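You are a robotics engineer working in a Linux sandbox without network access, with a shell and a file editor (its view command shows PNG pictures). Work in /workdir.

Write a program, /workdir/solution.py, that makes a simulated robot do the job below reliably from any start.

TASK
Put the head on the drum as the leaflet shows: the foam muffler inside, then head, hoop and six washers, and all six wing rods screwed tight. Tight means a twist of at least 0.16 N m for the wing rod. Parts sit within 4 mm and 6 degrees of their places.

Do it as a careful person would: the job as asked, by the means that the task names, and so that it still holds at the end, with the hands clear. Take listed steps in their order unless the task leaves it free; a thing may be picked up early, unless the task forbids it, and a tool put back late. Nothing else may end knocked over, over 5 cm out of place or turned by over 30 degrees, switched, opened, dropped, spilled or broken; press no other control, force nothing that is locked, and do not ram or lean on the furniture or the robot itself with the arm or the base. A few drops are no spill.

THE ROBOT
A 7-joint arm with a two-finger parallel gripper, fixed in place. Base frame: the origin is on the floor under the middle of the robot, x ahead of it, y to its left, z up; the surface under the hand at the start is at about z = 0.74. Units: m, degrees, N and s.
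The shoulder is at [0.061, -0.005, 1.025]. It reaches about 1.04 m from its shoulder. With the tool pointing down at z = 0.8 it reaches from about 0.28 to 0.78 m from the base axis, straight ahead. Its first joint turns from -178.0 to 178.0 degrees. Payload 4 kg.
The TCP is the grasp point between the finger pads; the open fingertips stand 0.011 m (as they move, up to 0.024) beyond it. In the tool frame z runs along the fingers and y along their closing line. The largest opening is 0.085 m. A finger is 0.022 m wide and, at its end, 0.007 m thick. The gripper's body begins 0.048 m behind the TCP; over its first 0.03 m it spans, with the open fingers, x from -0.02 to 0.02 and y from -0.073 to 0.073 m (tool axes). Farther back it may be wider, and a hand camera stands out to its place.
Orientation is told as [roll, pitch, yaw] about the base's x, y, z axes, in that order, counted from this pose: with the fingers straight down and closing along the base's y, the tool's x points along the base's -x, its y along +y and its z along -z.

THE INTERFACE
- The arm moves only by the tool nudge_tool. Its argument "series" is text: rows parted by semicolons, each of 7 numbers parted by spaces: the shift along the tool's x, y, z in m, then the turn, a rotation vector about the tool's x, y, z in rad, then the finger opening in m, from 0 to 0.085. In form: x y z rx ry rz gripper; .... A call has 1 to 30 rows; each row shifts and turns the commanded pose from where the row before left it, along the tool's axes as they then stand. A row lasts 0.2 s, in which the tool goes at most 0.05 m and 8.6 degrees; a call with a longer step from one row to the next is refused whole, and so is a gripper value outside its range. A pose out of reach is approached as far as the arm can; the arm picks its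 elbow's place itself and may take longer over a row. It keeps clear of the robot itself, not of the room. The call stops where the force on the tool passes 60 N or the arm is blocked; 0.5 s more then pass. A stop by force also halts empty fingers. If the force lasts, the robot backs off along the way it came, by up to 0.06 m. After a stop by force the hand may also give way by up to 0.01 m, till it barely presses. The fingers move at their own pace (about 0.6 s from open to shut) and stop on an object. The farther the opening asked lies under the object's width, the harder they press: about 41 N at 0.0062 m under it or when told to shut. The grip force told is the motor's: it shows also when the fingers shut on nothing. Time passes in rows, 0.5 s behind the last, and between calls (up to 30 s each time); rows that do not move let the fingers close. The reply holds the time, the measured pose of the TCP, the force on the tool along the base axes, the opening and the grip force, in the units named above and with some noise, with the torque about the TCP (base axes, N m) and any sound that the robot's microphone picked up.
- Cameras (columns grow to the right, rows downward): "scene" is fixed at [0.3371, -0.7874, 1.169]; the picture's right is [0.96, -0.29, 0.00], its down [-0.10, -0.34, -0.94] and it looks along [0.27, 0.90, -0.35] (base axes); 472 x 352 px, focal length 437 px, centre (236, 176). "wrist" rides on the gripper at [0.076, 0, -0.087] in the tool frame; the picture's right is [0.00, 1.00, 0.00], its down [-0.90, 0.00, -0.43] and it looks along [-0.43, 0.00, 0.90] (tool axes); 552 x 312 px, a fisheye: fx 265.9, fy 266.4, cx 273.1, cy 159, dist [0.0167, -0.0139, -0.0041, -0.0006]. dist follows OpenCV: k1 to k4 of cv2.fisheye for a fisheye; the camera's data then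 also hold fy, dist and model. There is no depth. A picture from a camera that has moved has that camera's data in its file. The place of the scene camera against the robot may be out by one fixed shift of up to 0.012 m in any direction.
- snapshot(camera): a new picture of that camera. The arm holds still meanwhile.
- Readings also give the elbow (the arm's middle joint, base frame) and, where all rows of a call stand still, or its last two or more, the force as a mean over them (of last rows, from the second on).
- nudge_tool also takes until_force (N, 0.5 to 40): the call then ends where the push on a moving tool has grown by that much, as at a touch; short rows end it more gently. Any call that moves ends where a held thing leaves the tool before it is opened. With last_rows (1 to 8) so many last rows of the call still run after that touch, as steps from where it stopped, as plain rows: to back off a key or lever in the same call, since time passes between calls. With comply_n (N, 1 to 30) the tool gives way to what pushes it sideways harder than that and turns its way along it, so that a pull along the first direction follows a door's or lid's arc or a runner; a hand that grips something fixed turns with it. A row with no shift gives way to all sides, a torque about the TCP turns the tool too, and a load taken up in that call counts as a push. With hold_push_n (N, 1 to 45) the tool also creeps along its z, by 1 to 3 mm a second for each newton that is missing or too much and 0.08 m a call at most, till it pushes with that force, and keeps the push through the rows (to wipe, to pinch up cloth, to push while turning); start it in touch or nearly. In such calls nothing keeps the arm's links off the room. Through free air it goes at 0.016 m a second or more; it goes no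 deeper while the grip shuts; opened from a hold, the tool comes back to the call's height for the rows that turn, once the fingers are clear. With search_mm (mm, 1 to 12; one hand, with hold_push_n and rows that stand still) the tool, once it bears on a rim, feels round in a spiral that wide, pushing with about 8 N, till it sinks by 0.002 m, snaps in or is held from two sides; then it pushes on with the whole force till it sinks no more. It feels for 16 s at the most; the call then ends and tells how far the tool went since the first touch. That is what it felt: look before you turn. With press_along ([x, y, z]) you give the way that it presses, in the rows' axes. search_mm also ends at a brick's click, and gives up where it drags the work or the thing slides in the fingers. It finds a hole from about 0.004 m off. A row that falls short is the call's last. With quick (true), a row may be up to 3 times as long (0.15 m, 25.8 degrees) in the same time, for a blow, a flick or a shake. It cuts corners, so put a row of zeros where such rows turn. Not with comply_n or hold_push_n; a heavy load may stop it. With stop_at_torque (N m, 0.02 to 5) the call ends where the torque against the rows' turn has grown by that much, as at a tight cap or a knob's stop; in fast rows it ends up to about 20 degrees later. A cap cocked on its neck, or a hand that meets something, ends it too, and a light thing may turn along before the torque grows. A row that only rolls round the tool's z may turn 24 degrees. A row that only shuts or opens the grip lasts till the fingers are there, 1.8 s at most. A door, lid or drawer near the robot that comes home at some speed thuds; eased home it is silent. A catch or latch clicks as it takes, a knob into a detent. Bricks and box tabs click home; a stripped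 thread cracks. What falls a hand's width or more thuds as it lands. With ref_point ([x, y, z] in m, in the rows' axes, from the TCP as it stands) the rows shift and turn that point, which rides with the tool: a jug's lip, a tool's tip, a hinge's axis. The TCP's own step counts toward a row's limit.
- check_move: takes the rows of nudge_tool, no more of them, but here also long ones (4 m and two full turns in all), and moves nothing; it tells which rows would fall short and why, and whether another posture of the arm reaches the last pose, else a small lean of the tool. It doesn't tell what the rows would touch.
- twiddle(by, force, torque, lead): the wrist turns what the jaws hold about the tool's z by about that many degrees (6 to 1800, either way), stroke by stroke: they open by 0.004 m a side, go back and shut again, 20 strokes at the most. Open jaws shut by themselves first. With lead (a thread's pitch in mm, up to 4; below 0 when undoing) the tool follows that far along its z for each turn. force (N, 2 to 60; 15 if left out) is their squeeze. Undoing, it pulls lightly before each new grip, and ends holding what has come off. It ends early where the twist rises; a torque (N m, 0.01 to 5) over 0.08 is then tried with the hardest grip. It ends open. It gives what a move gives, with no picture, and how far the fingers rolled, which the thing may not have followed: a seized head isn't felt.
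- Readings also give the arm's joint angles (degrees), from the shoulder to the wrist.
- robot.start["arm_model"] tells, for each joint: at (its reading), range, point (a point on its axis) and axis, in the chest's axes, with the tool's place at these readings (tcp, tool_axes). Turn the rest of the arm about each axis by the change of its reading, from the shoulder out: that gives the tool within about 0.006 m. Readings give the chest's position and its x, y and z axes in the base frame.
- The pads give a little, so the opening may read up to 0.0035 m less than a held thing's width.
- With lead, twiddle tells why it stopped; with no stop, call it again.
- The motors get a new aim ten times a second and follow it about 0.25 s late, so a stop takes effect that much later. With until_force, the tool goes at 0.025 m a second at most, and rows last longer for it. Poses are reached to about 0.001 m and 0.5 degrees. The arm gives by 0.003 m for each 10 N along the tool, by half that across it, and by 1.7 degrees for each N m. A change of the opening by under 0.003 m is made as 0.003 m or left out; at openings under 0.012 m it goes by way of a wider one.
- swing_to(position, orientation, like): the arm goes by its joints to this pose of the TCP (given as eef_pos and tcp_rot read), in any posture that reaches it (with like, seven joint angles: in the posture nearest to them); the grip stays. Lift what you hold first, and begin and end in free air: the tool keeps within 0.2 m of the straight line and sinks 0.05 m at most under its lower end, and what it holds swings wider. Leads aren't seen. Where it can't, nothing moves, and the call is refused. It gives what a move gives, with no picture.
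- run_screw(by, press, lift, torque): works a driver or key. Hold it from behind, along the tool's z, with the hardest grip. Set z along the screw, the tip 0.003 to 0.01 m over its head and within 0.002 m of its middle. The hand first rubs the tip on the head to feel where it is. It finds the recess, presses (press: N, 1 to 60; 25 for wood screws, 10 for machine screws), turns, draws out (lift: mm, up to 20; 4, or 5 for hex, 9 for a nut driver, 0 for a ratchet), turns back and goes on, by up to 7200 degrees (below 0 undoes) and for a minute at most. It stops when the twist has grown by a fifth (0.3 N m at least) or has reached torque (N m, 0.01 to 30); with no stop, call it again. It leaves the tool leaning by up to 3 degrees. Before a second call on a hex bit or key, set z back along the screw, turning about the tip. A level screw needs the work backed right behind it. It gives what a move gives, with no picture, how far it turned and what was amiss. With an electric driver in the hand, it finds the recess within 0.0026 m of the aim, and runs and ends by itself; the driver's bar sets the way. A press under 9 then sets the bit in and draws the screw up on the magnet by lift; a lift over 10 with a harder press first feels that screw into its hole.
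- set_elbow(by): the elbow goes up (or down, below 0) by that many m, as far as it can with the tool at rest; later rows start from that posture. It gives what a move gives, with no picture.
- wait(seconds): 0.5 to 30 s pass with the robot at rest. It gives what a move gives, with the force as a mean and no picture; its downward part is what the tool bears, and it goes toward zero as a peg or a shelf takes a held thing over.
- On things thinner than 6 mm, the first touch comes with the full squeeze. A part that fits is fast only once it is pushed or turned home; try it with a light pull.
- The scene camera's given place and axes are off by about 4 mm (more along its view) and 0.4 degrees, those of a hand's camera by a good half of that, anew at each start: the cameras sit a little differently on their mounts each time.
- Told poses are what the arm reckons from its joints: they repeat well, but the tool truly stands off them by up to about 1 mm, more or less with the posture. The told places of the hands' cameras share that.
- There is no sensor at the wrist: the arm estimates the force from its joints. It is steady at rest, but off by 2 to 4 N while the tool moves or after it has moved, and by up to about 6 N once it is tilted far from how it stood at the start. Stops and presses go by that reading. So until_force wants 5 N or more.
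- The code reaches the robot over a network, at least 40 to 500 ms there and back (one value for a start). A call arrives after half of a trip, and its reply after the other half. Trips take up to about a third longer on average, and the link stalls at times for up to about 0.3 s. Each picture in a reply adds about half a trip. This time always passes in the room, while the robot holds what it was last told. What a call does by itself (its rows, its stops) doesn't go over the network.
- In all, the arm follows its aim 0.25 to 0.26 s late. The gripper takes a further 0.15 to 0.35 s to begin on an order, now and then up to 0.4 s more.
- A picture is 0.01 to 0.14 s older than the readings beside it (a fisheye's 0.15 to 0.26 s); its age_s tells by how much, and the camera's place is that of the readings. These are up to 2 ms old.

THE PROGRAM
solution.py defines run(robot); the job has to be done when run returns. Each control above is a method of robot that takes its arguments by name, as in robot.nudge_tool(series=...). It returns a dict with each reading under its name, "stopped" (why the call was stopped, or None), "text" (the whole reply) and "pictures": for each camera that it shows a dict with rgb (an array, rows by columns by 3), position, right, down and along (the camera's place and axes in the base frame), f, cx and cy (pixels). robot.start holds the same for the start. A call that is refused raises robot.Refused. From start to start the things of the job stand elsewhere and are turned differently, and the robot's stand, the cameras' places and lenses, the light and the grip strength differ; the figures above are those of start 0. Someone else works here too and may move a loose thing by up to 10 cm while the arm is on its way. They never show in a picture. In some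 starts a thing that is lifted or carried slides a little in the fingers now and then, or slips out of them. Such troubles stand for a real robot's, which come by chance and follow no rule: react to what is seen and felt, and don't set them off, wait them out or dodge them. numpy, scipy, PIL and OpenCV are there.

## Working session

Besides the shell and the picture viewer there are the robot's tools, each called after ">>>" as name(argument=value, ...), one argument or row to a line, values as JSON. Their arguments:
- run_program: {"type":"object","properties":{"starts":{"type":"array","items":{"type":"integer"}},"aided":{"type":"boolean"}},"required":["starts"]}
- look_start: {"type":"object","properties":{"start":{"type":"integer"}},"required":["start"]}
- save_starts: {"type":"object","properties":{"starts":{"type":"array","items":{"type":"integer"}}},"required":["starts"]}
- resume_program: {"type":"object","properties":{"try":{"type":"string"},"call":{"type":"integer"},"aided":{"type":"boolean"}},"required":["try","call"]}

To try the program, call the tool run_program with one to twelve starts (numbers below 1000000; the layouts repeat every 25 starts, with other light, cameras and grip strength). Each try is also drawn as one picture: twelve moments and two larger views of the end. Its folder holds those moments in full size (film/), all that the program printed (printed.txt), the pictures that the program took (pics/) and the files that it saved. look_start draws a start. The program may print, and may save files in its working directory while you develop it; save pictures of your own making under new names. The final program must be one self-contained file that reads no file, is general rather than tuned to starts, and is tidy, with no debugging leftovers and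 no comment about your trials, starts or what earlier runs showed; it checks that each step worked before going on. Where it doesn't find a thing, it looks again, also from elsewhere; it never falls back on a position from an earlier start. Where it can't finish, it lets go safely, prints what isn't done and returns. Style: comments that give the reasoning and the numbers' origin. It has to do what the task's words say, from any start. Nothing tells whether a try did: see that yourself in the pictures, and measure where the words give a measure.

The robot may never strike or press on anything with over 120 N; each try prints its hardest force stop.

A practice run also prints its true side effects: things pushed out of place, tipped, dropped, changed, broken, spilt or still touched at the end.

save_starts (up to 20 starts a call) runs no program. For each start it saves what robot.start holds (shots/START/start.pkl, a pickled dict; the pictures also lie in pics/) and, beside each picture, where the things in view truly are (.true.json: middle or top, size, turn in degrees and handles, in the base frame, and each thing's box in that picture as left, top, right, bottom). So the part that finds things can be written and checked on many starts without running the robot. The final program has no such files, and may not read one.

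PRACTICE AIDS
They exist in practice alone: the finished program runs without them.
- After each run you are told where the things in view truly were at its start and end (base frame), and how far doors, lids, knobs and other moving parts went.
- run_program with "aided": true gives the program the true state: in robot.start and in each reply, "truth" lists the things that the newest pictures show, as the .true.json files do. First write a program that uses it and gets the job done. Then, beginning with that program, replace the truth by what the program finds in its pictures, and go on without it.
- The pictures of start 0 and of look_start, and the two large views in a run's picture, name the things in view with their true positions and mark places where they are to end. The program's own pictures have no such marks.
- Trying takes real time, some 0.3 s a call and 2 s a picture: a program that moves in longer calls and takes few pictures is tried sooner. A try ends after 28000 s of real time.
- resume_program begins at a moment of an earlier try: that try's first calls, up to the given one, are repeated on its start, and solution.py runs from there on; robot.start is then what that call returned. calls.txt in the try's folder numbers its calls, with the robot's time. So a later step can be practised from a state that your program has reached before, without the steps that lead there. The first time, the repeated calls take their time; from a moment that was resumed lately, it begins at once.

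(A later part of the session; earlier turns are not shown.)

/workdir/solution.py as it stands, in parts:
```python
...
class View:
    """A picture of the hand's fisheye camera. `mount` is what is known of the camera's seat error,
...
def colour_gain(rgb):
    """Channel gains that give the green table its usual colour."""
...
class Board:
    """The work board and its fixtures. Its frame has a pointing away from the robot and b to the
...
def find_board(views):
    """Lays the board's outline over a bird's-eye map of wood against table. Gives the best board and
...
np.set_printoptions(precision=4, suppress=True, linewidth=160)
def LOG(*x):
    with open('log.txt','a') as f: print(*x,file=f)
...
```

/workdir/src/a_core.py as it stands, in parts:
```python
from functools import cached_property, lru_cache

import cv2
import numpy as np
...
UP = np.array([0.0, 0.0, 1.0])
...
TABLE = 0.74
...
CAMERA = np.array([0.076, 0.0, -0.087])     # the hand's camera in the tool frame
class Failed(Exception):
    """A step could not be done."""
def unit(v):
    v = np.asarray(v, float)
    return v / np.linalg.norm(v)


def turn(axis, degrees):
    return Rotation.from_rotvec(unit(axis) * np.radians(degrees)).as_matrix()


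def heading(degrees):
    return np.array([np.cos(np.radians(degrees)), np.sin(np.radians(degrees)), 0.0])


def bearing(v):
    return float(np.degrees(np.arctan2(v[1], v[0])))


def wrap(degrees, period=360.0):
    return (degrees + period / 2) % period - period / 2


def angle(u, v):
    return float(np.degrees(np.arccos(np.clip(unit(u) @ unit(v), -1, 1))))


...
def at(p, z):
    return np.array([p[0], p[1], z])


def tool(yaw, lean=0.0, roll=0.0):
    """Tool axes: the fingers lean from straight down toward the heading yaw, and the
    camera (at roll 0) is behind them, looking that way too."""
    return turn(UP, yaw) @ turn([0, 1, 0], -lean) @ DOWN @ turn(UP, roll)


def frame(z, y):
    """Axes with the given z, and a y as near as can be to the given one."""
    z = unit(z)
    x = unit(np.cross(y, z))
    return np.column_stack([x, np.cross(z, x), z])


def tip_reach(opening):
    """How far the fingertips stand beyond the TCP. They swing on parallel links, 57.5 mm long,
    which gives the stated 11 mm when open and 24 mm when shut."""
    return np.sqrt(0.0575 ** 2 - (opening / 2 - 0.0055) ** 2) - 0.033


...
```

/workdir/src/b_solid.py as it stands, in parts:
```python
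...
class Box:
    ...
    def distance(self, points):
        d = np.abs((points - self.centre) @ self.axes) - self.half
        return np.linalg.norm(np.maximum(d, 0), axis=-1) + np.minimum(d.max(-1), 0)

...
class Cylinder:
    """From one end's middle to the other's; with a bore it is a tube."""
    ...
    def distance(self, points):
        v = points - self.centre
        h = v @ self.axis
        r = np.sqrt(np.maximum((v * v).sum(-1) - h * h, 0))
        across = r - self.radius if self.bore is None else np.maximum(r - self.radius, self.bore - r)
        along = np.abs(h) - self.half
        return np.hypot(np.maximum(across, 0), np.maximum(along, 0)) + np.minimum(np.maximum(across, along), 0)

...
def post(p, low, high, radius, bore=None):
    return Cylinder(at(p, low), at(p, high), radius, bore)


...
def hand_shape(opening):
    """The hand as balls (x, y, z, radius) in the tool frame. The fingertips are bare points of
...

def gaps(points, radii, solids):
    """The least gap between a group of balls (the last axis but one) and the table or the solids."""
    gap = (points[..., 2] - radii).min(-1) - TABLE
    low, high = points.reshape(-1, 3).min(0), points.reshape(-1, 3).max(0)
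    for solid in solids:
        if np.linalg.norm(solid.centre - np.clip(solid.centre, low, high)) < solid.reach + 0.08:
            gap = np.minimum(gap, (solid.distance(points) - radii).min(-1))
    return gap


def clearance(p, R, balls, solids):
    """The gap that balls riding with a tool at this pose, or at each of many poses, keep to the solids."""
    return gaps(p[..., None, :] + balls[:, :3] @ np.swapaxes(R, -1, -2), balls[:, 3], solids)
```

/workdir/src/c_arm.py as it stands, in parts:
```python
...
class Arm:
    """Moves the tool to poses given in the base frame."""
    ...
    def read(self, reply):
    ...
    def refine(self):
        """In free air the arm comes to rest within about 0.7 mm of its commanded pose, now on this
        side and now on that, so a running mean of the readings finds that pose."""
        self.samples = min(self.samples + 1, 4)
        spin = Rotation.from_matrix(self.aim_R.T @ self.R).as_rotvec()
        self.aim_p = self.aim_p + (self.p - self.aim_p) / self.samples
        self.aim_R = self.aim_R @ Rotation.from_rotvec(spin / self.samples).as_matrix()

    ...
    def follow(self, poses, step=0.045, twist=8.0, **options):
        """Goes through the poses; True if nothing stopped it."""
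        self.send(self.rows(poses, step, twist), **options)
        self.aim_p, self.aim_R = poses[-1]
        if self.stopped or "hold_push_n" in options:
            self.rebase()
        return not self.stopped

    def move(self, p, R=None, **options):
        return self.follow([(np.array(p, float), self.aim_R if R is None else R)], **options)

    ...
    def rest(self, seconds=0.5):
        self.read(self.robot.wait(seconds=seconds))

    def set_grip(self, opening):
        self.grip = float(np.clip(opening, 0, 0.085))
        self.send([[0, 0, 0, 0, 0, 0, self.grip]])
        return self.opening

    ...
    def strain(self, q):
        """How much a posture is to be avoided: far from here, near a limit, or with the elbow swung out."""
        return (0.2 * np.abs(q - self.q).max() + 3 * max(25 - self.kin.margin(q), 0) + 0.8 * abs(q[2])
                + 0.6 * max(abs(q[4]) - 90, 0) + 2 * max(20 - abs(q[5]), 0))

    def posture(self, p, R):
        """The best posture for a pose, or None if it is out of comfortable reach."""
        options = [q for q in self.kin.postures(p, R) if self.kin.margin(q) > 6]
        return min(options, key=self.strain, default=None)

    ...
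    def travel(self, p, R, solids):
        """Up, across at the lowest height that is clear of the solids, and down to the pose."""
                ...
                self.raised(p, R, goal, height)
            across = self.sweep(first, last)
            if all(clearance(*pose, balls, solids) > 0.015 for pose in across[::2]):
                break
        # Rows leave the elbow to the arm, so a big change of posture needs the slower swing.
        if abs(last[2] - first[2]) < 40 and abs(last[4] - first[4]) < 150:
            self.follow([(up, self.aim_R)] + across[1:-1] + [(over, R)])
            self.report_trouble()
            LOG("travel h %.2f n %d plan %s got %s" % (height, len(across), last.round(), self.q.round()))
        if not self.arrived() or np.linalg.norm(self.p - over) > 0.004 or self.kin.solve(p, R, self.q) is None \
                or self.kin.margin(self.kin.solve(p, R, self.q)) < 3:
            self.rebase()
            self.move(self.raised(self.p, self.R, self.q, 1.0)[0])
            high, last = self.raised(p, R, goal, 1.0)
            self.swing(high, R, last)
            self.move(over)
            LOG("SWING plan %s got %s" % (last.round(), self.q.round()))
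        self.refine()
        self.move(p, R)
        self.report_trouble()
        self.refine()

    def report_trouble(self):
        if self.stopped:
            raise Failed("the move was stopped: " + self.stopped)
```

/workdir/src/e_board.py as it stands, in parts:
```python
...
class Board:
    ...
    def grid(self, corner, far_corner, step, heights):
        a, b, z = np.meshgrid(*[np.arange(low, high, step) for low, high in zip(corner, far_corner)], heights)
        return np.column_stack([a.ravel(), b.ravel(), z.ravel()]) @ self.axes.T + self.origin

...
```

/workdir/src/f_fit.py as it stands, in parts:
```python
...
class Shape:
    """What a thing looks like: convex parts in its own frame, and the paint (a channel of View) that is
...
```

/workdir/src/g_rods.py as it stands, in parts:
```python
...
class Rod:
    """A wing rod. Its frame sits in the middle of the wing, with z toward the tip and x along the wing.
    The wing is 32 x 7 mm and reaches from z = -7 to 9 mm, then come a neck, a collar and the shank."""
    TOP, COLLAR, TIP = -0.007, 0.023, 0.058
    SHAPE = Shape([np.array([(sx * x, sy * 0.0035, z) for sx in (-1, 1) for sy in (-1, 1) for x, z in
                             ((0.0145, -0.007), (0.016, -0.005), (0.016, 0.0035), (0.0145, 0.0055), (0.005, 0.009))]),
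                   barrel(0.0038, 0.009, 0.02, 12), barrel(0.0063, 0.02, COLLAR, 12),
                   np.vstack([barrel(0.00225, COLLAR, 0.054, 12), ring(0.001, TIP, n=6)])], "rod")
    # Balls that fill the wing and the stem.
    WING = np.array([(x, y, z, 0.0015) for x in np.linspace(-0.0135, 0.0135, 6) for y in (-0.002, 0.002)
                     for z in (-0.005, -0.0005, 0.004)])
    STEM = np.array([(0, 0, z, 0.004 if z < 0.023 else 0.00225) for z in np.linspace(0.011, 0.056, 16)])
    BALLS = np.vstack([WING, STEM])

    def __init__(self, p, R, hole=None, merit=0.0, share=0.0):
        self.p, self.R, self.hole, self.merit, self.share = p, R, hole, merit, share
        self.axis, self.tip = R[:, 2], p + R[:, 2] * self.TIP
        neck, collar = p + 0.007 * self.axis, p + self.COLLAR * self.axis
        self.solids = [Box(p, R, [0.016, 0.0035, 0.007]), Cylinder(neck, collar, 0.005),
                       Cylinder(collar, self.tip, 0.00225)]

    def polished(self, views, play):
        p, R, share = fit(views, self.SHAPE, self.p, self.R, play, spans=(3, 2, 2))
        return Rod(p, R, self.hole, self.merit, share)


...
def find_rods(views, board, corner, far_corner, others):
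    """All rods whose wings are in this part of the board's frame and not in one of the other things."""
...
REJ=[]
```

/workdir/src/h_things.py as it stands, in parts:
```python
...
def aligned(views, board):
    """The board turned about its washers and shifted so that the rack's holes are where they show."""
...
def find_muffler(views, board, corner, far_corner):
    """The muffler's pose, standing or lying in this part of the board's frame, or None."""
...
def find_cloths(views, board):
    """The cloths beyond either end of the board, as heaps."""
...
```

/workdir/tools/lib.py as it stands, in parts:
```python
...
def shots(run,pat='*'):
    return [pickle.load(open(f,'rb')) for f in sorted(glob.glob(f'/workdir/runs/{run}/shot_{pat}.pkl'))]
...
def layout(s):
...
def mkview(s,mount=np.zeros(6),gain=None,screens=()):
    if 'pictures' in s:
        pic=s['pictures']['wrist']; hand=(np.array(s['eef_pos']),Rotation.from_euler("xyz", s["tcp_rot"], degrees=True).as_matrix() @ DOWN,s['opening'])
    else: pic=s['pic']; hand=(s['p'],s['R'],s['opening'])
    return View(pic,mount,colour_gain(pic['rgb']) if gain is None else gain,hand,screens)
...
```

```bash
cd /workdir; cat > src/i_plan.py <<'E'


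# ---------------------------------------------------------------------------- planning grasps

class Hold:
    """A way to take a thing: the tool's pose, the thing's width between the pads, the opening to come in
    with, the way out, and the thing's pose in the tool's frame."""

    def __init__(self, p, R, width, opening, way, thing_p, thing_R):
        self.p, self.R, self.width, self.opening, self.way = p, R, width, opening, way
        self.inner_p, self.inner_R = R.T @ (thing_p - p), R.T @ thing_R

    def load(self, balls):
        return np.column_stack([self.inner_p + balls[:, :3] @ self.inner_R.T, balls[:, 3]])

    def tool_pose(self, p, R):
        """Where the tool has to be for the thing to have this pose."""
        axes = R @ self.inner_R.T
        return p - axes @ self.inner_p, axes

    def thing_pose(self, p, R):
        return p + R @ self.inner_p, R @ self.inner_R


def patch(half, low, high):
    return np.array([(u, s) for u in np.arange(0.0005 - half, half, 0.001) for s in np.arange(low, high, 0.001)])


# Where the pads can bear on a rod: the width, the turns of the closing line about the rod's axis, the face
# (mm by mm, across and along the rod), the area of it that makes a sure hold, and what they must stay off.
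ENDS = (0.032, [0, 180], patch(0.0035, -0.0045, 0.004), 50, patch(0.001, 0.06, 0.061))
FLATS = (0.007, [90, 270], patch(0.015, -0.0065, 0.006), 150, patch(0.006, 0.012, 0.024))
SHANK = (0.0045, range(0, 360, 15), patch(0.002, 0.026, 0.054), 64, patch(0.008, 0.0, 0.025))


def holds_on(rod, face):
    """Tool poses that put the pads on that face of the rod and point downward: the places, the axes, how
    sure each hold is (up to 1), and a number shared by those with the same axes."""
    width, rolls, points, enough, off_limits = face
    shifts = np.array([(x, z) for x in np.arange(-0.012, 0.0121, 0.002) for z in np.arange(-0.012, 0.0121, 0.001)])
    middle = points.mean(0)
    found = []
    for roll in rolls:
        for swing in range(-105, 106, 15):
            local = turn(UP, roll - 90) @ turn([0, 1, 0], swing)
            axes = rod.R @ local
            if axes[2, 2] > -0.4 or abs(axes[2, 1]) > 0.75:
                continue
            c, s = heading(swing)[:2]

            def covered(plane):
                across, along = ((plane - middle) @ [[c, s], [-s, c]]).T
                return ((np.abs(across - shifts[:, :1]) < 0.011) & (along < shifts[:, 1:])).sum(1)

            sure = np.minimum(covered(points) / enough, 1) * (covered(off_limits) == 0)
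            for (x, z), value in zip(shifts[sure > 0.5], sure[sure > 0.5]):
                tcp = rod.p + rod.axis * middle[1] + axes @ [x, 0, z - tip_reach(width)]
                # Of equally sure holds, those in the middle of the pads forgive most.
                found.append((tcp, axes, value - 5 * abs(x) - 2 * abs(z - 0.006), roll * 1000 + swing))
    return [np.array(column) for column in zip(*found)]


def rod_holds(rod, faces, fixed, loose, arm, upright):
    """Holds on the rod that the hand can reach and leave, best first. `fixed` solids must not be touched,
    but the fingertips may go down to a floor; `loose` ones are avoided where that can be. With `upright`,
    holds count less the more the tool would have to lean to stand the rod up."""
    options = []
    for face in faces:
        columns = holds_on(rod, face)
        if not columns:
            continue
        opening = max(face[0] + 0.008, 0.015)
        hand = hand_shape(opening)
        fine = clearance(columns[0], columns[1], hand_shape(face[0])[TIP_CORNERS], fixed) > -0.0002
        places, axes, sure, group = [column[fine] for column in columns]
        if not len(places):
            continue
        room = clearance(places + UP * 0.003, axes, hand, fixed)
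        elbow_room = clearance(places + UP * 0.003, axes, hand, loose)
        lean = np.degrees(np.arccos(-axes[:, 2, 2]))
        merit = 3 * sure + 700 * np.minimum(room, 0.003) + 600 * np.clip(elbow_room, -0.003, 0.003) - (lean / 50) ** 2
        if upright:
            merit -= (np.degrees(np.arccos(np.clip(axes[:, :, 2] @ rod.axis, -1, 1))) / 55) ** 2
            merit += 0.7 * (axes[:, :, 0] @ rod.axis > -0.3)         # the camera sees the tip
        merit[room < 0.0012] = -np.inf
        for g in np.unique(group):
            i = np.flatnonzero(group == g)[np.argmax(merit[group == g])]
            if np.isfinite(merit[i]):
                options.append((merit[i], places[i], axes[i], face[0], opening, elbow_room[i]))
    for merit, p, R, width, opening, elbow_room in sorted(options, key=lambda option: -option[0]):
        if arm.posture(p, R) is None:
            continue
        lying = clearance(rod.p, rod.R, Rod.BALLS, fixed)
        for way in [UP] if rod.hole is not None else [UP, -R[:, 2], unit(UP - 3 * at(R[:, 2], 0))]:
            path = np.array([way * d for d in (0.008, 0.016, 0.025, 0.035, 0.05)]
                            + [way * 0.05 + UP * h for h in (0.02, 0.05)])
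            if clearance(p + path, R, hand_shape(opening), fixed).min() > 0.001 \
                    and clearance(p + path, R, hand_shape(opening), loose).min() > min(elbow_room, 0.001) - 0.001 \
                    and clearance(rod.p + path, rod.R, Rod.BALLS, fixed).min() > min(lying, 0) - 0.001 \
                    and arm.posture(p + path[-2], R) is not None:
                hold = Hold(p, R, width, opening, way, rod.p, rod.R)
                hold.merit, hold.crowded = merit, elbow_room < 0
                yield hold
                break


def best_placing(hold, poses, solids, arm, least_gap):
    """Of the thing's poses (cost, place, axes), the one that the hand can best bring it down to and let go
    at, as (cost, index); None if there is none."""
    options = []
    for k, (cost, p, R) in enumerate(poses):
        p, R = hold.tool_pose(p, R)
        gap = clearance(p + np.outer([0, 0.02], UP), R, hand_shape(hold.opening), solids).min()
        if gap > least_gap:
            # The last joint is near its limit when the camera is on the robot's side of the tool.
            inward = -unit(at(p, 0)) @ R[:, 0]
            options.append((cost + 4000 * max(0.008 - gap, 0) + 10 * inward, k, p, R))
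    best, checked = None, 0
    for cost, k, p, R in sorted(options, key=lambda option: option[0]):
        q = arm.posture(p, R)
        if q is not None and arm.posture(p + UP * 0.04, R) is not None:
            best, checked = min(best or (np.inf, k), (cost + arm.strain(q), k)), checked + 1
            if checked == 25:
                break
    return best
E
python3 - <<'E'
s=open('/workdir/src/b_solid.py').read()
s=s.replace('''def gaps(''','''TIP_CORNERS = [0, 1, 2, 3, 20, 21, 22, 23]      # among the hand's balls


def gaps(''')
open('/workdir/src/b_solid.py','w').write(s)
s=open('/workdir/src/c_arm.py').read()
s=s.replace('''        self.refine()
        self.move(p, R)
        self.report_trouble()
        self.refine()
''','''        self.refine()
        if np.linalg.norm(p - over) > 1e-4:
            self.move(p, R)
            self.report_trouble()
            self.refine()
''')
s=s.replace('''            LOG("travel h %.2f n %d plan %s got %s" % (height, len(across), last.round(), self.q.round()))
''','')
open('/workdir/src/c_arm.py','w').write(s)
E
cat > src/j_bench.py <<'E'


# ---------------------------------------------------------------------------- looking about

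class Bench:
    """What is known of the things on the table, and the ways to look at them."""

    def __init__(self, robot):
        self.robot, self.arm = robot, Arm(robot)
        self.mount = np.zeros(6)
        self.gain = colour_gain(robot.start["pictures"]["wrist"]["rgb"])
        self.board = self.shell = self.head = self.hoop = self.muffler = None
        self.rods, self.cloths = [], []

    def parts(self):
        """The shell with its lugs, the head and the hoop, as solids."""
        solids = []
        if self.shell is not None:
            p, R = self.shell
            solids += [post(p, Board.TOP, 0.829, 0.1015)]
            solids += [Box(p + R @ (lug * 0.94) - UP * 0.02, R @ turn(UP, 60 * k), [0.016, 0.008, 0.02])
                       for k, lug in enumerate(six())]
        if self.head is not None:
            solids += [post(self.head, self.head[2] - 0.013, self.head[2], 0.107)]
        if self.hoop is not None:
            p, R = self.hoop
            solids += [post(p, p[2] - 0.014, p[2] + 0.016, 0.106)]
            solids += [post(p + R @ ear, p[2] - 0.003, p[2], 0.012) for ear in six()]
        if self.muffler is not None:
            p, R = self.muffler
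            solids += [Cylinder(p - 0.0305 * R[:, 2], p + 0.0305 * R[:, 2], 0.0275)]
        return solids

    def fixed(self):
        """All that the hand must not touch."""
        return self.board.solids + [self.board.leaflet] + self.parts() \
            + [solid for rod in self.rods if rod.hole is not None for solid in rod.solids]

    def loose(self):
        """What takes no harm from a light touch."""
        return self.cloths + [solid for rod in self.rods if rod.hole is None for solid in rod.solids]

    def solids(self):
        return self.fixed() + self.loose() if self.board else []

    def go(self, p, R):
        self.arm.travel(p, R, self.solids())

    def picture(self, screened=False):
        """A picture from where the hand is. `screened` takes the drum's parts to hide what is behind them."""
        arm = self.arm
        arm.rest()          # the picture is up to 0.26 s older than the readings
        screens = self.board.solids + self.parts() * screened if self.board else []
        reply = self.robot.snapshot(camera="wrist")
        KEEP(self, reply)
        return View(reply["pictures"]["wrist"], self.mount, self.gain, (arm.p, arm.R, arm.opening), screens)

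    def vantage(self, eye, target, yaws=(0, 25, -25, 50, -50, 80, -80, 115, -115)):
        """A pose of the tool that has its camera at the eye and the target clear of the fingers in the
        picture, or None. The camera is best on the far side of the tool, for the last joint's sake."""
        arm, solids, hand = self.arm, self.solids(), hand_shape(round(self.arm.grip, 3))
        options = [tool(bearing(eye) + 180 + yaw, -lean) for yaw in yaws for lean in (12, 2, 24, -10, 36, -22, 48)]
        if len(yaws) > 1 and abs(arm.q[6]) < 110 and arm.aim_R[2, 2] < -0.75:
            options.insert(0, arm.aim_R)
        for R in options:
            x, y, z = R.T @ unit(target - eye)
            p = eye - R @ CAMERA
            if 3 < np.degrees(np.arctan2(-x, z)) < 29 and abs(y) < 0.45 \
                    and clearance(p, R, hand, solids) > 0.012 and arm.posture(p, R) is not None:
                return p, R
        return None

    def look(self, target, offset, screened=False, **options):
        """A picture of the target from this offset in the board's axes, or from higher up or nearer to
        the robot if need be."""
        self.arm.grip = 0.085
        eye = target + self.board.axes @ offset
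        for up, back in ((0, 0), (0.02, 0), (0, 0.03), (0.04, 0), (0.02, 0.06), (0.07, 0.03), (0.04, 0.12)):
            pose = self.vantage(eye + UP * up - unit(at(eye, 0)) * back, target, **options)
            if pose is not None:
                self.go(*pose)
                return self.picture(screened)
        raise Failed("there is no place to look from")

    def find_the_board(self):
        """The board from the first picture or, failing that, from pictures all round."""
        arm = self.arm
        views = [View(self.robot.start["pictures"]["wrist"], self.mount, self.gain, (arm.p, arm.R, arm.opening))]
        board, share = find_board(views)
        for azimuth in (0, 45, -45, 85, -85):
            if share > 0.28:
                break
            self.go(0.5 * heading(azimuth) + UP * 1.08, tool(azimuth + 180, -15))
            views.append(self.picture())
            board, share = find_board(views)
        if share <= 0.28:
            raise Failed("the work board is not in sight")
        self.board = board
        # Until they are looked at, the big parts are taken to be where the board has room for them.
        self.shell = board.place(0.035, 0, LUG_TOP), board.axes
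        self.hoop = board.place(0.025, -0.295, EAR_ON_BOARD), board.axes
        self.head = board.place(0.022, 0.295, FILM_ON_PEDESTAL)

    def calibrate(self):
        views = []
        for shift in (0.0, 0.03, -0.03):
            row = self.board.place(Board.ROW, -0.29 + shift, Board.STRIP_TOP)
            for yaw, offset in ((-85, (0, -0.03, 0.2)), (0, (0, 0, 0.18)), (85, (0, 0.03, 0.2))):
                views.append(self.look(row, offset, yaws=[yaw]))
            result = calibrate(views, self.board)
            if result is not None:
                self.mount, self.board = result
                return views
        raise Failed("the washers are not in sight")

    def survey(self, wide=False):
        """Looks over the table before the board and the board about the rack or, with `wide`, over all
        of the board; notes the cloths, the muffler if it is still out, and the rods."""
        board = self.board
        front = (-0.4, -0.25, -0.08, 0.07, 0.21, 0.34, 0.47) if wide else (-0.12, 0.05, 0.2, 0.33, 0.46)
        stops = [(-0.25, b) for b in front] + [(-0.085, b) for b in reversed(front) if wide or b > 0]
        stops += [(0.08, b) for b in front if wide]
        views = []
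        for a, b in stops:
            views.append(self.look(board.place(a + 0.02, b, 0.76), (-0.02, 0, 0.25), screened=True))
        self.cloths = find_cloths(views, board)
        if not wide:
            self.board = board = aligned(views, board)
        self.note_muffler(views)
        corners = ((-0.36, -0.55), (0.2, 0.6)) if wide else ((-0.35, -0.25), (0.03, 0.55))
        self.rods = find_rods(views, board, *corners, self.parts() + self.cloths)
        SHOW(self, 'survey')

    def note_muffler(self, views):
        self.muffler = find_muffler(views, self.board, (-0.36, -0.4), (0.0, 0.4))

    def study(self, p):
        """Looks closely at the rods about a place, from the side that the rack doesn't hide, and gives the
        one nearest to it, if any."""
        a, b, _ = self.board.local(p)
        side = 1 if a > Board.ROW else -1
        views = [self.look(p, offset, screened=True) for offset in
                 ((0.012 * side, -0.055, 0.155), (0.055 * side, 0, 0.155), (0.012 * side, 0.055, 0.155))]
        found = find_rods(views, self.board, (a - 0.075, b - 0.075), (a + 0.075, b + 0.075),
                          self.parts() + self.cloths)
        self.rods = found + [rod for rod in self.rods if np.linalg.norm(rod.p - p) > 0.035
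                             and all(np.linalg.norm(rod.p - new.p) > 0.018 for new in found)]
        SHOW(self, 'study', found)
        return min([rod for rod in found if np.linalg.norm(rod.p - p) < 0.05],
                   key=lambda rod: np.linalg.norm(rod.p - p), default=None)
E
cat > src/k_rack.py <<'E'


# ---------------------------------------------------------------------------- standing the rods in the rack

class Racking:
    """The rods lie about, but can be screwed in only when held from above. So each is taken with the tool
    leaning toward its tip, turned upright and stood in the rack. One that lies badly for that is first
    laid down elsewhere."""
    DEPTH = 0.016       # how far into its hole a rod is put before it is let slide home

    def __init__(self, bench):
        self.bench, self.arm = bench, bench.arm

    def handy(self, hole):
        """Whether the tool reaches a rod in this hole pointing straight down."""
        p = self.bench.board.rack_holes[hole] + UP * 0.09
        return self.arm.posture(p, tool(bearing(p) + 180)) is not None

    def hole_poses(self, holes):
        """Poses of a rod put into these holes, each with a cost: far holes are a last resort, and rods
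        that still lie by a hole would be harder to get at."""
        bench, poses = self.bench, []
        for k in holes:
            hole = bench.board.rack_holes[k]
            cost = 60 * (not self.handy(k)) + sum(12 for rod in bench.rods if rod.hole is None
                                                  and np.linalg.norm((rod.p - hole)[:2]) < 0.06)
            poses += [(cost, hole + UP * (Rod.TIP - self.DEPTH), frame(-UP, heading(yaw)))
                      for yaw in range(0, 360, 15)]
        return poses

    def table_poses(self, rod):
        """Poses of the rod laid on free table with its tip pointing away from the robot."""
        bench, poses, solids = self.bench, [], self.bench.solids()
        level = turn(np.cross(rod.axis, at(rod.axis, 0) + 1e-6), angle(rod.axis, at(rod.axis, 0) + 1e-6) * 0.8) @ rod.R
        for p in bench.board.grid((-0.27, -0.3), (-0.22, 0.4), 0.04, [TABLE]):
            room = gaps(at(p, TABLE + 0.2)[None] * [1, 1, 0] + [[0, 0, 0.76]], 0, [])
            room = min(solid.distance(at(p, 0.76)) for solid in solids)
            for yaw in (-60, -35, 35, 60) if room > 0.06 and 0.4 < np.hypot(*p[:2]) < 0.62 else ():
                R = turn(UP, bearing(p) + yaw - bearing(level[:, 2])) @ level
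                low = clearance(p, R, Rod.BALLS, [])
                poses.append((300 * max(0.1 - room, 0) + 30 * np.linalg.norm(p - rod.p), p + UP * (0.003 - low), R))
        return poses

    def take(self, hold):
        """Grips a rod and lifts it; False if it isn't in the fingers then."""
        arm, bench = self.arm, self.bench
        arm.grip = hold.opening
        bench.go(hold.p + hold.way * 0.05, hold.R)
        arm.move(hold.p + hold.way * 0.012, step=0.015, until_force=12)
        if not arm.stopped:
            arm.refine()
            # Heights are known to a millimetre or two, so a hold that reaches to the floor feels for it.
            floor = clearance(hold.p, hold.R, hand_shape(hold.width)[TIP_CORNERS], bench.board.solids)
            beyond = floor + 0.004 if floor < 0.002 else 0.0
            arm.follow([(hold.p + UP * 0.003, hold.R), (hold.p - UP * beyond, hold.R)], step=0.002, until_force=6)
            ST(arm, 'down floor %.4f off %s' % (floor, (arm.p - hold.p).round(4)))
        if np.linalg.norm(arm.p - hold.p) < 0.007:
            if arm.stopped:
                arm.shift(UP * (floor + tip_reach(hold.width) - tip_reach(hold.opening)))
            arm.set_grip(0)
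            ST(arm, 'shut')
        gripped = abs(arm.opening - hold.width) < 0.003 and arm.grip == 0
        if not gripped:
            arm.set_grip(hold.opening)
        arm.follow([(hold.p + hold.way * 0.05, hold.R), (hold.p + hold.way * 0.05 + UP * 0.02, hold.R)], step=0.012)
        ST(arm, 'lifted'); TRUE_ROD(bench, hold)
        return gripped and abs(arm.opening - hold.width) < 0.003

    def stand(self, hold, k, pose):
        """Brings the held rod over hole k, looks at its tip and the hole, and puts it in. The camera can't
        tell how far off the tip is, so that way is felt out. False if the hole isn't found."""
        arm, bench = self.arm, self.bench
        p, R = hold.tool_pose(*pose)
        hover = self.DEPTH + 0.008
        bench.go(p + UP * hover, R)
        view = bench.picture()
        rod = Rod(*hold.thing_pose(arm.p, arm.R))
        place, axes, share = fit([view], Rod.STEM_SHAPE, rod.p, rod.R, [0.0007] * 3 + [3] * 3, (8, 5, 3, 2, 2))
        tip = Rod(place, axes).tip if share > 0.4 else rod.tip
        hole = bench.board.rack_holes[k]
        seen, _, clear = fit([view], HOLE, hole, np.eye(3), [0.001] * 3 + [0] * 3, (5, 3, 2))
        miss = at((seen if clear > 0.6 else hole) - tip, 0)
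        LOG('   hover share %.2f tip moved %s hole %.2f moved %s miss %s' % (share, (tip - rod.tip).round(4), clear, (seen - hole).round(4), miss.round(4)))
        TRUE_ROD(bench, hold, hole, miss)
        aim = at(arm.p + miss, p[2])
        ahead = unit(at(hole - view.origin, 0))
        aside = np.cross(UP, ahead)
        for x, y in ((0, 0), (2, 0), (-2, 0), (4, 0), (-4, 0), (1, 2), (1, -2), (-1, 2), (-1, -2), (6, 0), (-6, 0)):
            there = aim + (x * ahead + y * aside) / 1000
            arm.move(there + UP * (self.DEPTH + 0.004), R, step=0.004)
            arm.move(there, step=0.003, until_force=6)
            ST(arm, 'probe %d %d depth %.4f' % (x, y, there[2] + self.DEPTH - arm.p[2]))
            if arm.p[2] < there[2] + self.DEPTH - 0.008:
                return True
            arm.move(at(arm.aim_p, there[2] + self.DEPTH + 0.004))
        return False

    def release(self, hold):
        arm = self.arm
        arm.set_grip(hold.opening)
        arm.load = np.zeros((0, 4))
        arm.shift(UP * 0.05, step=0.015)

    def lay_down(self, hold, pose):
        p, R = hold.tool_pose(*pose)
        self.bench.go(p + UP * 0.03, R)
        self.arm.move(p, step=0.005, until_force=6)
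        self.release(hold)
        self.bench.rods.append(Rod(*pose))

    def move_rod(self, rod, holes, force=False):
        """Puts the rod into one of these holes, or else where it lies better. False if it can't be taken."""
        bench, arm = self.bench, self.arm
        bench.rods.remove(rod)
        fixed, loose = bench.fixed(), bench.loose()
        poses = self.hole_poses(holes)
        for hold in islice(rod_holds(rod, (ENDS, FLATS), fixed, loose, arm, True), 8):
            placing = None if hold.crowded and not force else best_placing(hold, poses, fixed + loose, arm, 0.003)
            if placing is not None:
                k, pose = holes[placing[1] // 24], poses[placing[1]][1:]
                PLAN('direct', rod, hold, k, pose, placing)
                if self.take(hold):
                    arm.load = hold.load(Rod.BALLS)
                    if self.stand(hold, k, pose):
                        self.release(hold)
                        bench.rods.append(Rod(pose[0] - UP * (Rod.TIP - Rod.COLLAR - self.DEPTH), pose[1], k))
                    else:
                        arm.shift(UP * 0.03)
                        poses = self.table_poses(rod)
                        self.lay_down(hold, poses[best_placing(hold, poses, fixed + loose, arm, -0.001)[1]][1:])
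                else:
                    bench.rods.append(rod)
                return True
        poses = self.table_poses(rod)
        for hold in islice(rod_holds(rod, (ENDS, FLATS, SHANK), fixed, loose, arm, False), 8):
            placing = None if hold.crowded and not force else best_placing(hold, poses, fixed + loose, arm, -0.001)
            if placing is not None:
                PLAN('relay', rod, hold, None, poses[placing[1]][1:], placing)
                if self.take(hold):
                    arm.load = hold.load(Rod.BALLS)
                    self.lay_down(hold, poses[placing[1]][1:])
                else:
                    bench.rods.append(rod)
                return True
        bench.rods.append(rod)
        return False

    def run(self, force=False):
        """Racks all loose rods that can be got at, those nearest to the rack first, while it is empty."""
        bench, passed = self.bench, []
        for _ in range(24):
            waiting = [rod for rod in bench.rods if rod.hole is None
                       and all(np.linalg.norm(rod.p - p) > 0.015 for p in passed)]
            if not waiting:
                return
            rod = min(waiting, key=lambda rod: bench.board.rack.distance(rod.p))
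            rod = bench.study(rod.p + 0.012 * rod.axis)
            if rod is None or rod.hole is not None:
                continue
            holes = [k for k in range(6) if all(other.hole != k for other in bench.rods)]
            if self.move_rod(rod, holes, force):
                passed = []
            else:
                LOG('no plan', bench.board.local(rod.p))
                passed.append(rod.p)
E
python3 - <<'E'
s=open('/workdir/src/a_core.py').read()
s=s.replace("lru_cache\n","lru_cache\nfrom itertools import islice\n",1)
open('/workdir/src/a_core.py','w').write(s)
s=open('/workdir/src/g_rods.py').read()
s=s.replace('''    # Balls that fill''','''    STEM_SHAPE = Shape(SHAPE.parts[2:], "rod")
    # Balls that fill''')
open('/workdir/src/g_rods.py','w').write(s)
s=open('/workdir/src/k_rack.py').read()
s=s.replace('''            room = gaps(at(p, TABLE + 0.2)[None] * [1, 1, 0] + [[0, 0, 0.76]], 0, [])
''','')
open('/workdir/src/k_rack.py','w').write(s)
E
cat > exp/hooks.py <<'E'

import pickle,time as _t
np.set_printoptions(precision=4, suppress=True, linewidth=200)
def LOG(*x):
    with open('log.txt','a') as f: print(*x,file=f)
def ST(a,tag=''):
    LOG('  ',tag,'| p',a.p,'err',((a.p-a.aim_p)*1000).round(1),'F',a.force,'op',a.opening,a.reply['grasp_force'],'q',a.q.round().astype(int),'t',a.reply['clock'], ('STOP '+a.stopped[:70]) if a.stopped else '', a.reply.get('sound',''))
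NS=[0]; TRUTH=[]
def KEEP(b,rep):
    a=b.arm; NS[0]+=1
    pickle.dump(dict(pic=rep['pictures']['wrist'],p=a.p,R=a.R,q=a.q,truth=rep.get('truth'),opening=a.opening,mount=b.mount,gain=b.gain,
        board=b.board and (*b.board.origin[:2],b.board.yaw),shell=b.shell,head=b.head,hoop=b.hoop,muffler=b.muffler,t=a.reply['clock']),open('shot_%03d.pkl'%NS[0],'wb'))
    TRUTH.append(rep.get('truth') or [])
def TRUE(name,near=None,n=1):
    ts=[t for T in TRUTH[:-n-1:-1] for t in T if name in t['name']]
    if not ts: return None
    return ts[0] if near is None else min(ts,key=lambda t:round(float(np.linalg.norm(np.array(t['centre'])-near)),3))
def SHOW(b,tag,rods=None):
    LOG(tag,'shot',NS[0],'t',b.arm.reply['clock'],'cpu %.0f'%_t.process_time())
    for rod in (b.rods if rods is None else rods)+REJ:
        c=rod.p+rod.axis*.0255; t=TRUE('rod',c,3 if rods is not None else 25)
        if any(rod is r for r in REJ) and rod.share<.3: continue
        LOG('     ','REJ' if any(rod is r for r in REJ) else 'rod',(b.board.local(c)*1000).round().astype(int),'hole',rod.hole,'tilt %.0f m %.0f s %.2f'%(angle(-rod.axis,UP),rod.merit,rod.share),
            t and 'err %s tilt %d yaw %.0f'%(((c-t['centre'])*1000).round(1),t['tilt'],wrap(bearing(rod.R[:,0])-t['yaw'],180)))
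    REJ.clear()
def PLAN(kind,rod,hold,k,pose,placing):
    p,R=hold.tool_pose(*pose)
    LOG('PLAN',kind,'w',hold.width,'merit %.1f lean %.0f theta %.0f cam %.1f'%(hold.merit,angle(hold.R[:,2],-UP),angle(hold.R[:,2],rod.axis),hold.R[:,0]@rod.axis),'way',hold.way.round(1),'inner',hold.inner_p,'hole',k,'heading %.0f cost %.0f'%(bearing(R[:,2]),placing[0]),'crowded'*int(hold.crowded),'cpu %.0f'%_t.process_time())
def TRUE_ROD(b,hold,hole=None,miss=None):
    if 'truth' not in b.robot.start: return
    if hole is None: b.picture()
    rod=Rod(*hold.thing_pose(b.arm.p,b.arm.R)); c=rod.p+rod.axis*.0255; t=TRUE('rod',c)
    if t: LOG('      in hand shot',NS[0],'true-model',((t['centre']-c)*1000).round(1),'tilt %d/%.0f'%(t['tilt'],angle(-rod.axis,UP)))
E
cat > tools/mk.sh <<'E'
#!/bin/bash
cd /workdir; cat src/*.py exp/hooks.py exp/$1.py > solution.py; python3 -m py_compile solution.py
E
cat > exp/r1.py <<'E'
def run(robot):
    import traceback
    b=Bench(robot)
    try:
        b.find_the_board(); b.calibrate(); b.survey(); Racking(b).run(); b.survey()
    except Exception: LOG(traceback.format_exc())
    LOG('END racked',sum(r.hole is not None for r in b.rods),'of',len(b.rods),'t',b.arm.reply['clock'],'cpu %.0f'%_t.process_time())
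E
tools/mk.sh r1
cat > /tmp/pl.py <<'E'
import sys; sys.path.insert(0,'/workdir/tools')
from lib import *
import time
exec(open('/workdir/exp/hooks.py').read().replace("def LOG(","def LOG_(")); 
class R_: pass
for r in map(int,sys.argv[1:]):
    o,y,g=pickle.load(open(f'/workdir/runs/020_start{r}/board.pkl','rb'))
    O,Y,_=layout(r); B=Board(*O[:2],Y); m0=np.load(f'/workdir/runs/020_start{r}/mount.npy')
    rb=R_(); rb.start=pickle.load(open(f'/workdir/shots/{r%25}/start.pkl','rb')); b=Bench(rb); b.find_the_board(); b.board=B
    S=shots(f'020_start{r}','*rods'); V=[mkview(s,m0,g,B.solids+b.parts()) for s in S]
    t0=time.time(); b.cloths=find_cloths(V,B); b.rods=find_rods(V,B,(-.35,.04),(.02,.53),b.parts()+b.cloths); print('==',r,len(b.rods),len(REJ),'%.1fs'%(time.time()-t0)); REJ.clear()
    K=Racking(b); K.take=lambda h:False
    for rod in list(b.rods):
        if rod.hole is None:
            t0=time.time(); print((B.local(rod.p)*1000).round(),'tilt %.0f dir %.0f roll %.0f'%(angle(-rod.axis,UP),bearing(rod.axis)-Y,angle(rod.R[:,1],UP)),end=' ')
            if not K.move_rod(rod,[k for k in range(6) if all(o.hole!=k for o in b.rods)]): print('NONE')
E
python3 /tmp/pl.py 100 102 115 121
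```

```text
== 100 5 1 1.4s
[-178.  263.  744.] tilt 98 dir -163 roll 172 Traceback (most recent call last):
  File "/tmp/pl.py", line 16, in <module>
    if not K.move_rod(rod,[k for k in range(6) if all(o.hole!=k for o in b.rods)]): print('NONE')
           ~~~~~~~~~~^^^^^^^^^^^^^^^^^^^^^^^^^^^^^^^^^^^^^^^^^^^^^^^^^^^^^^^^^^^^^
  File "/workdir/src/k_rack.py", line 137, in move_rod
    PLAN('relay', rod, hold, None, poses[placing[1]][1:], placing)
    ^^^^
NameError: name 'PLAN' is not defined
```

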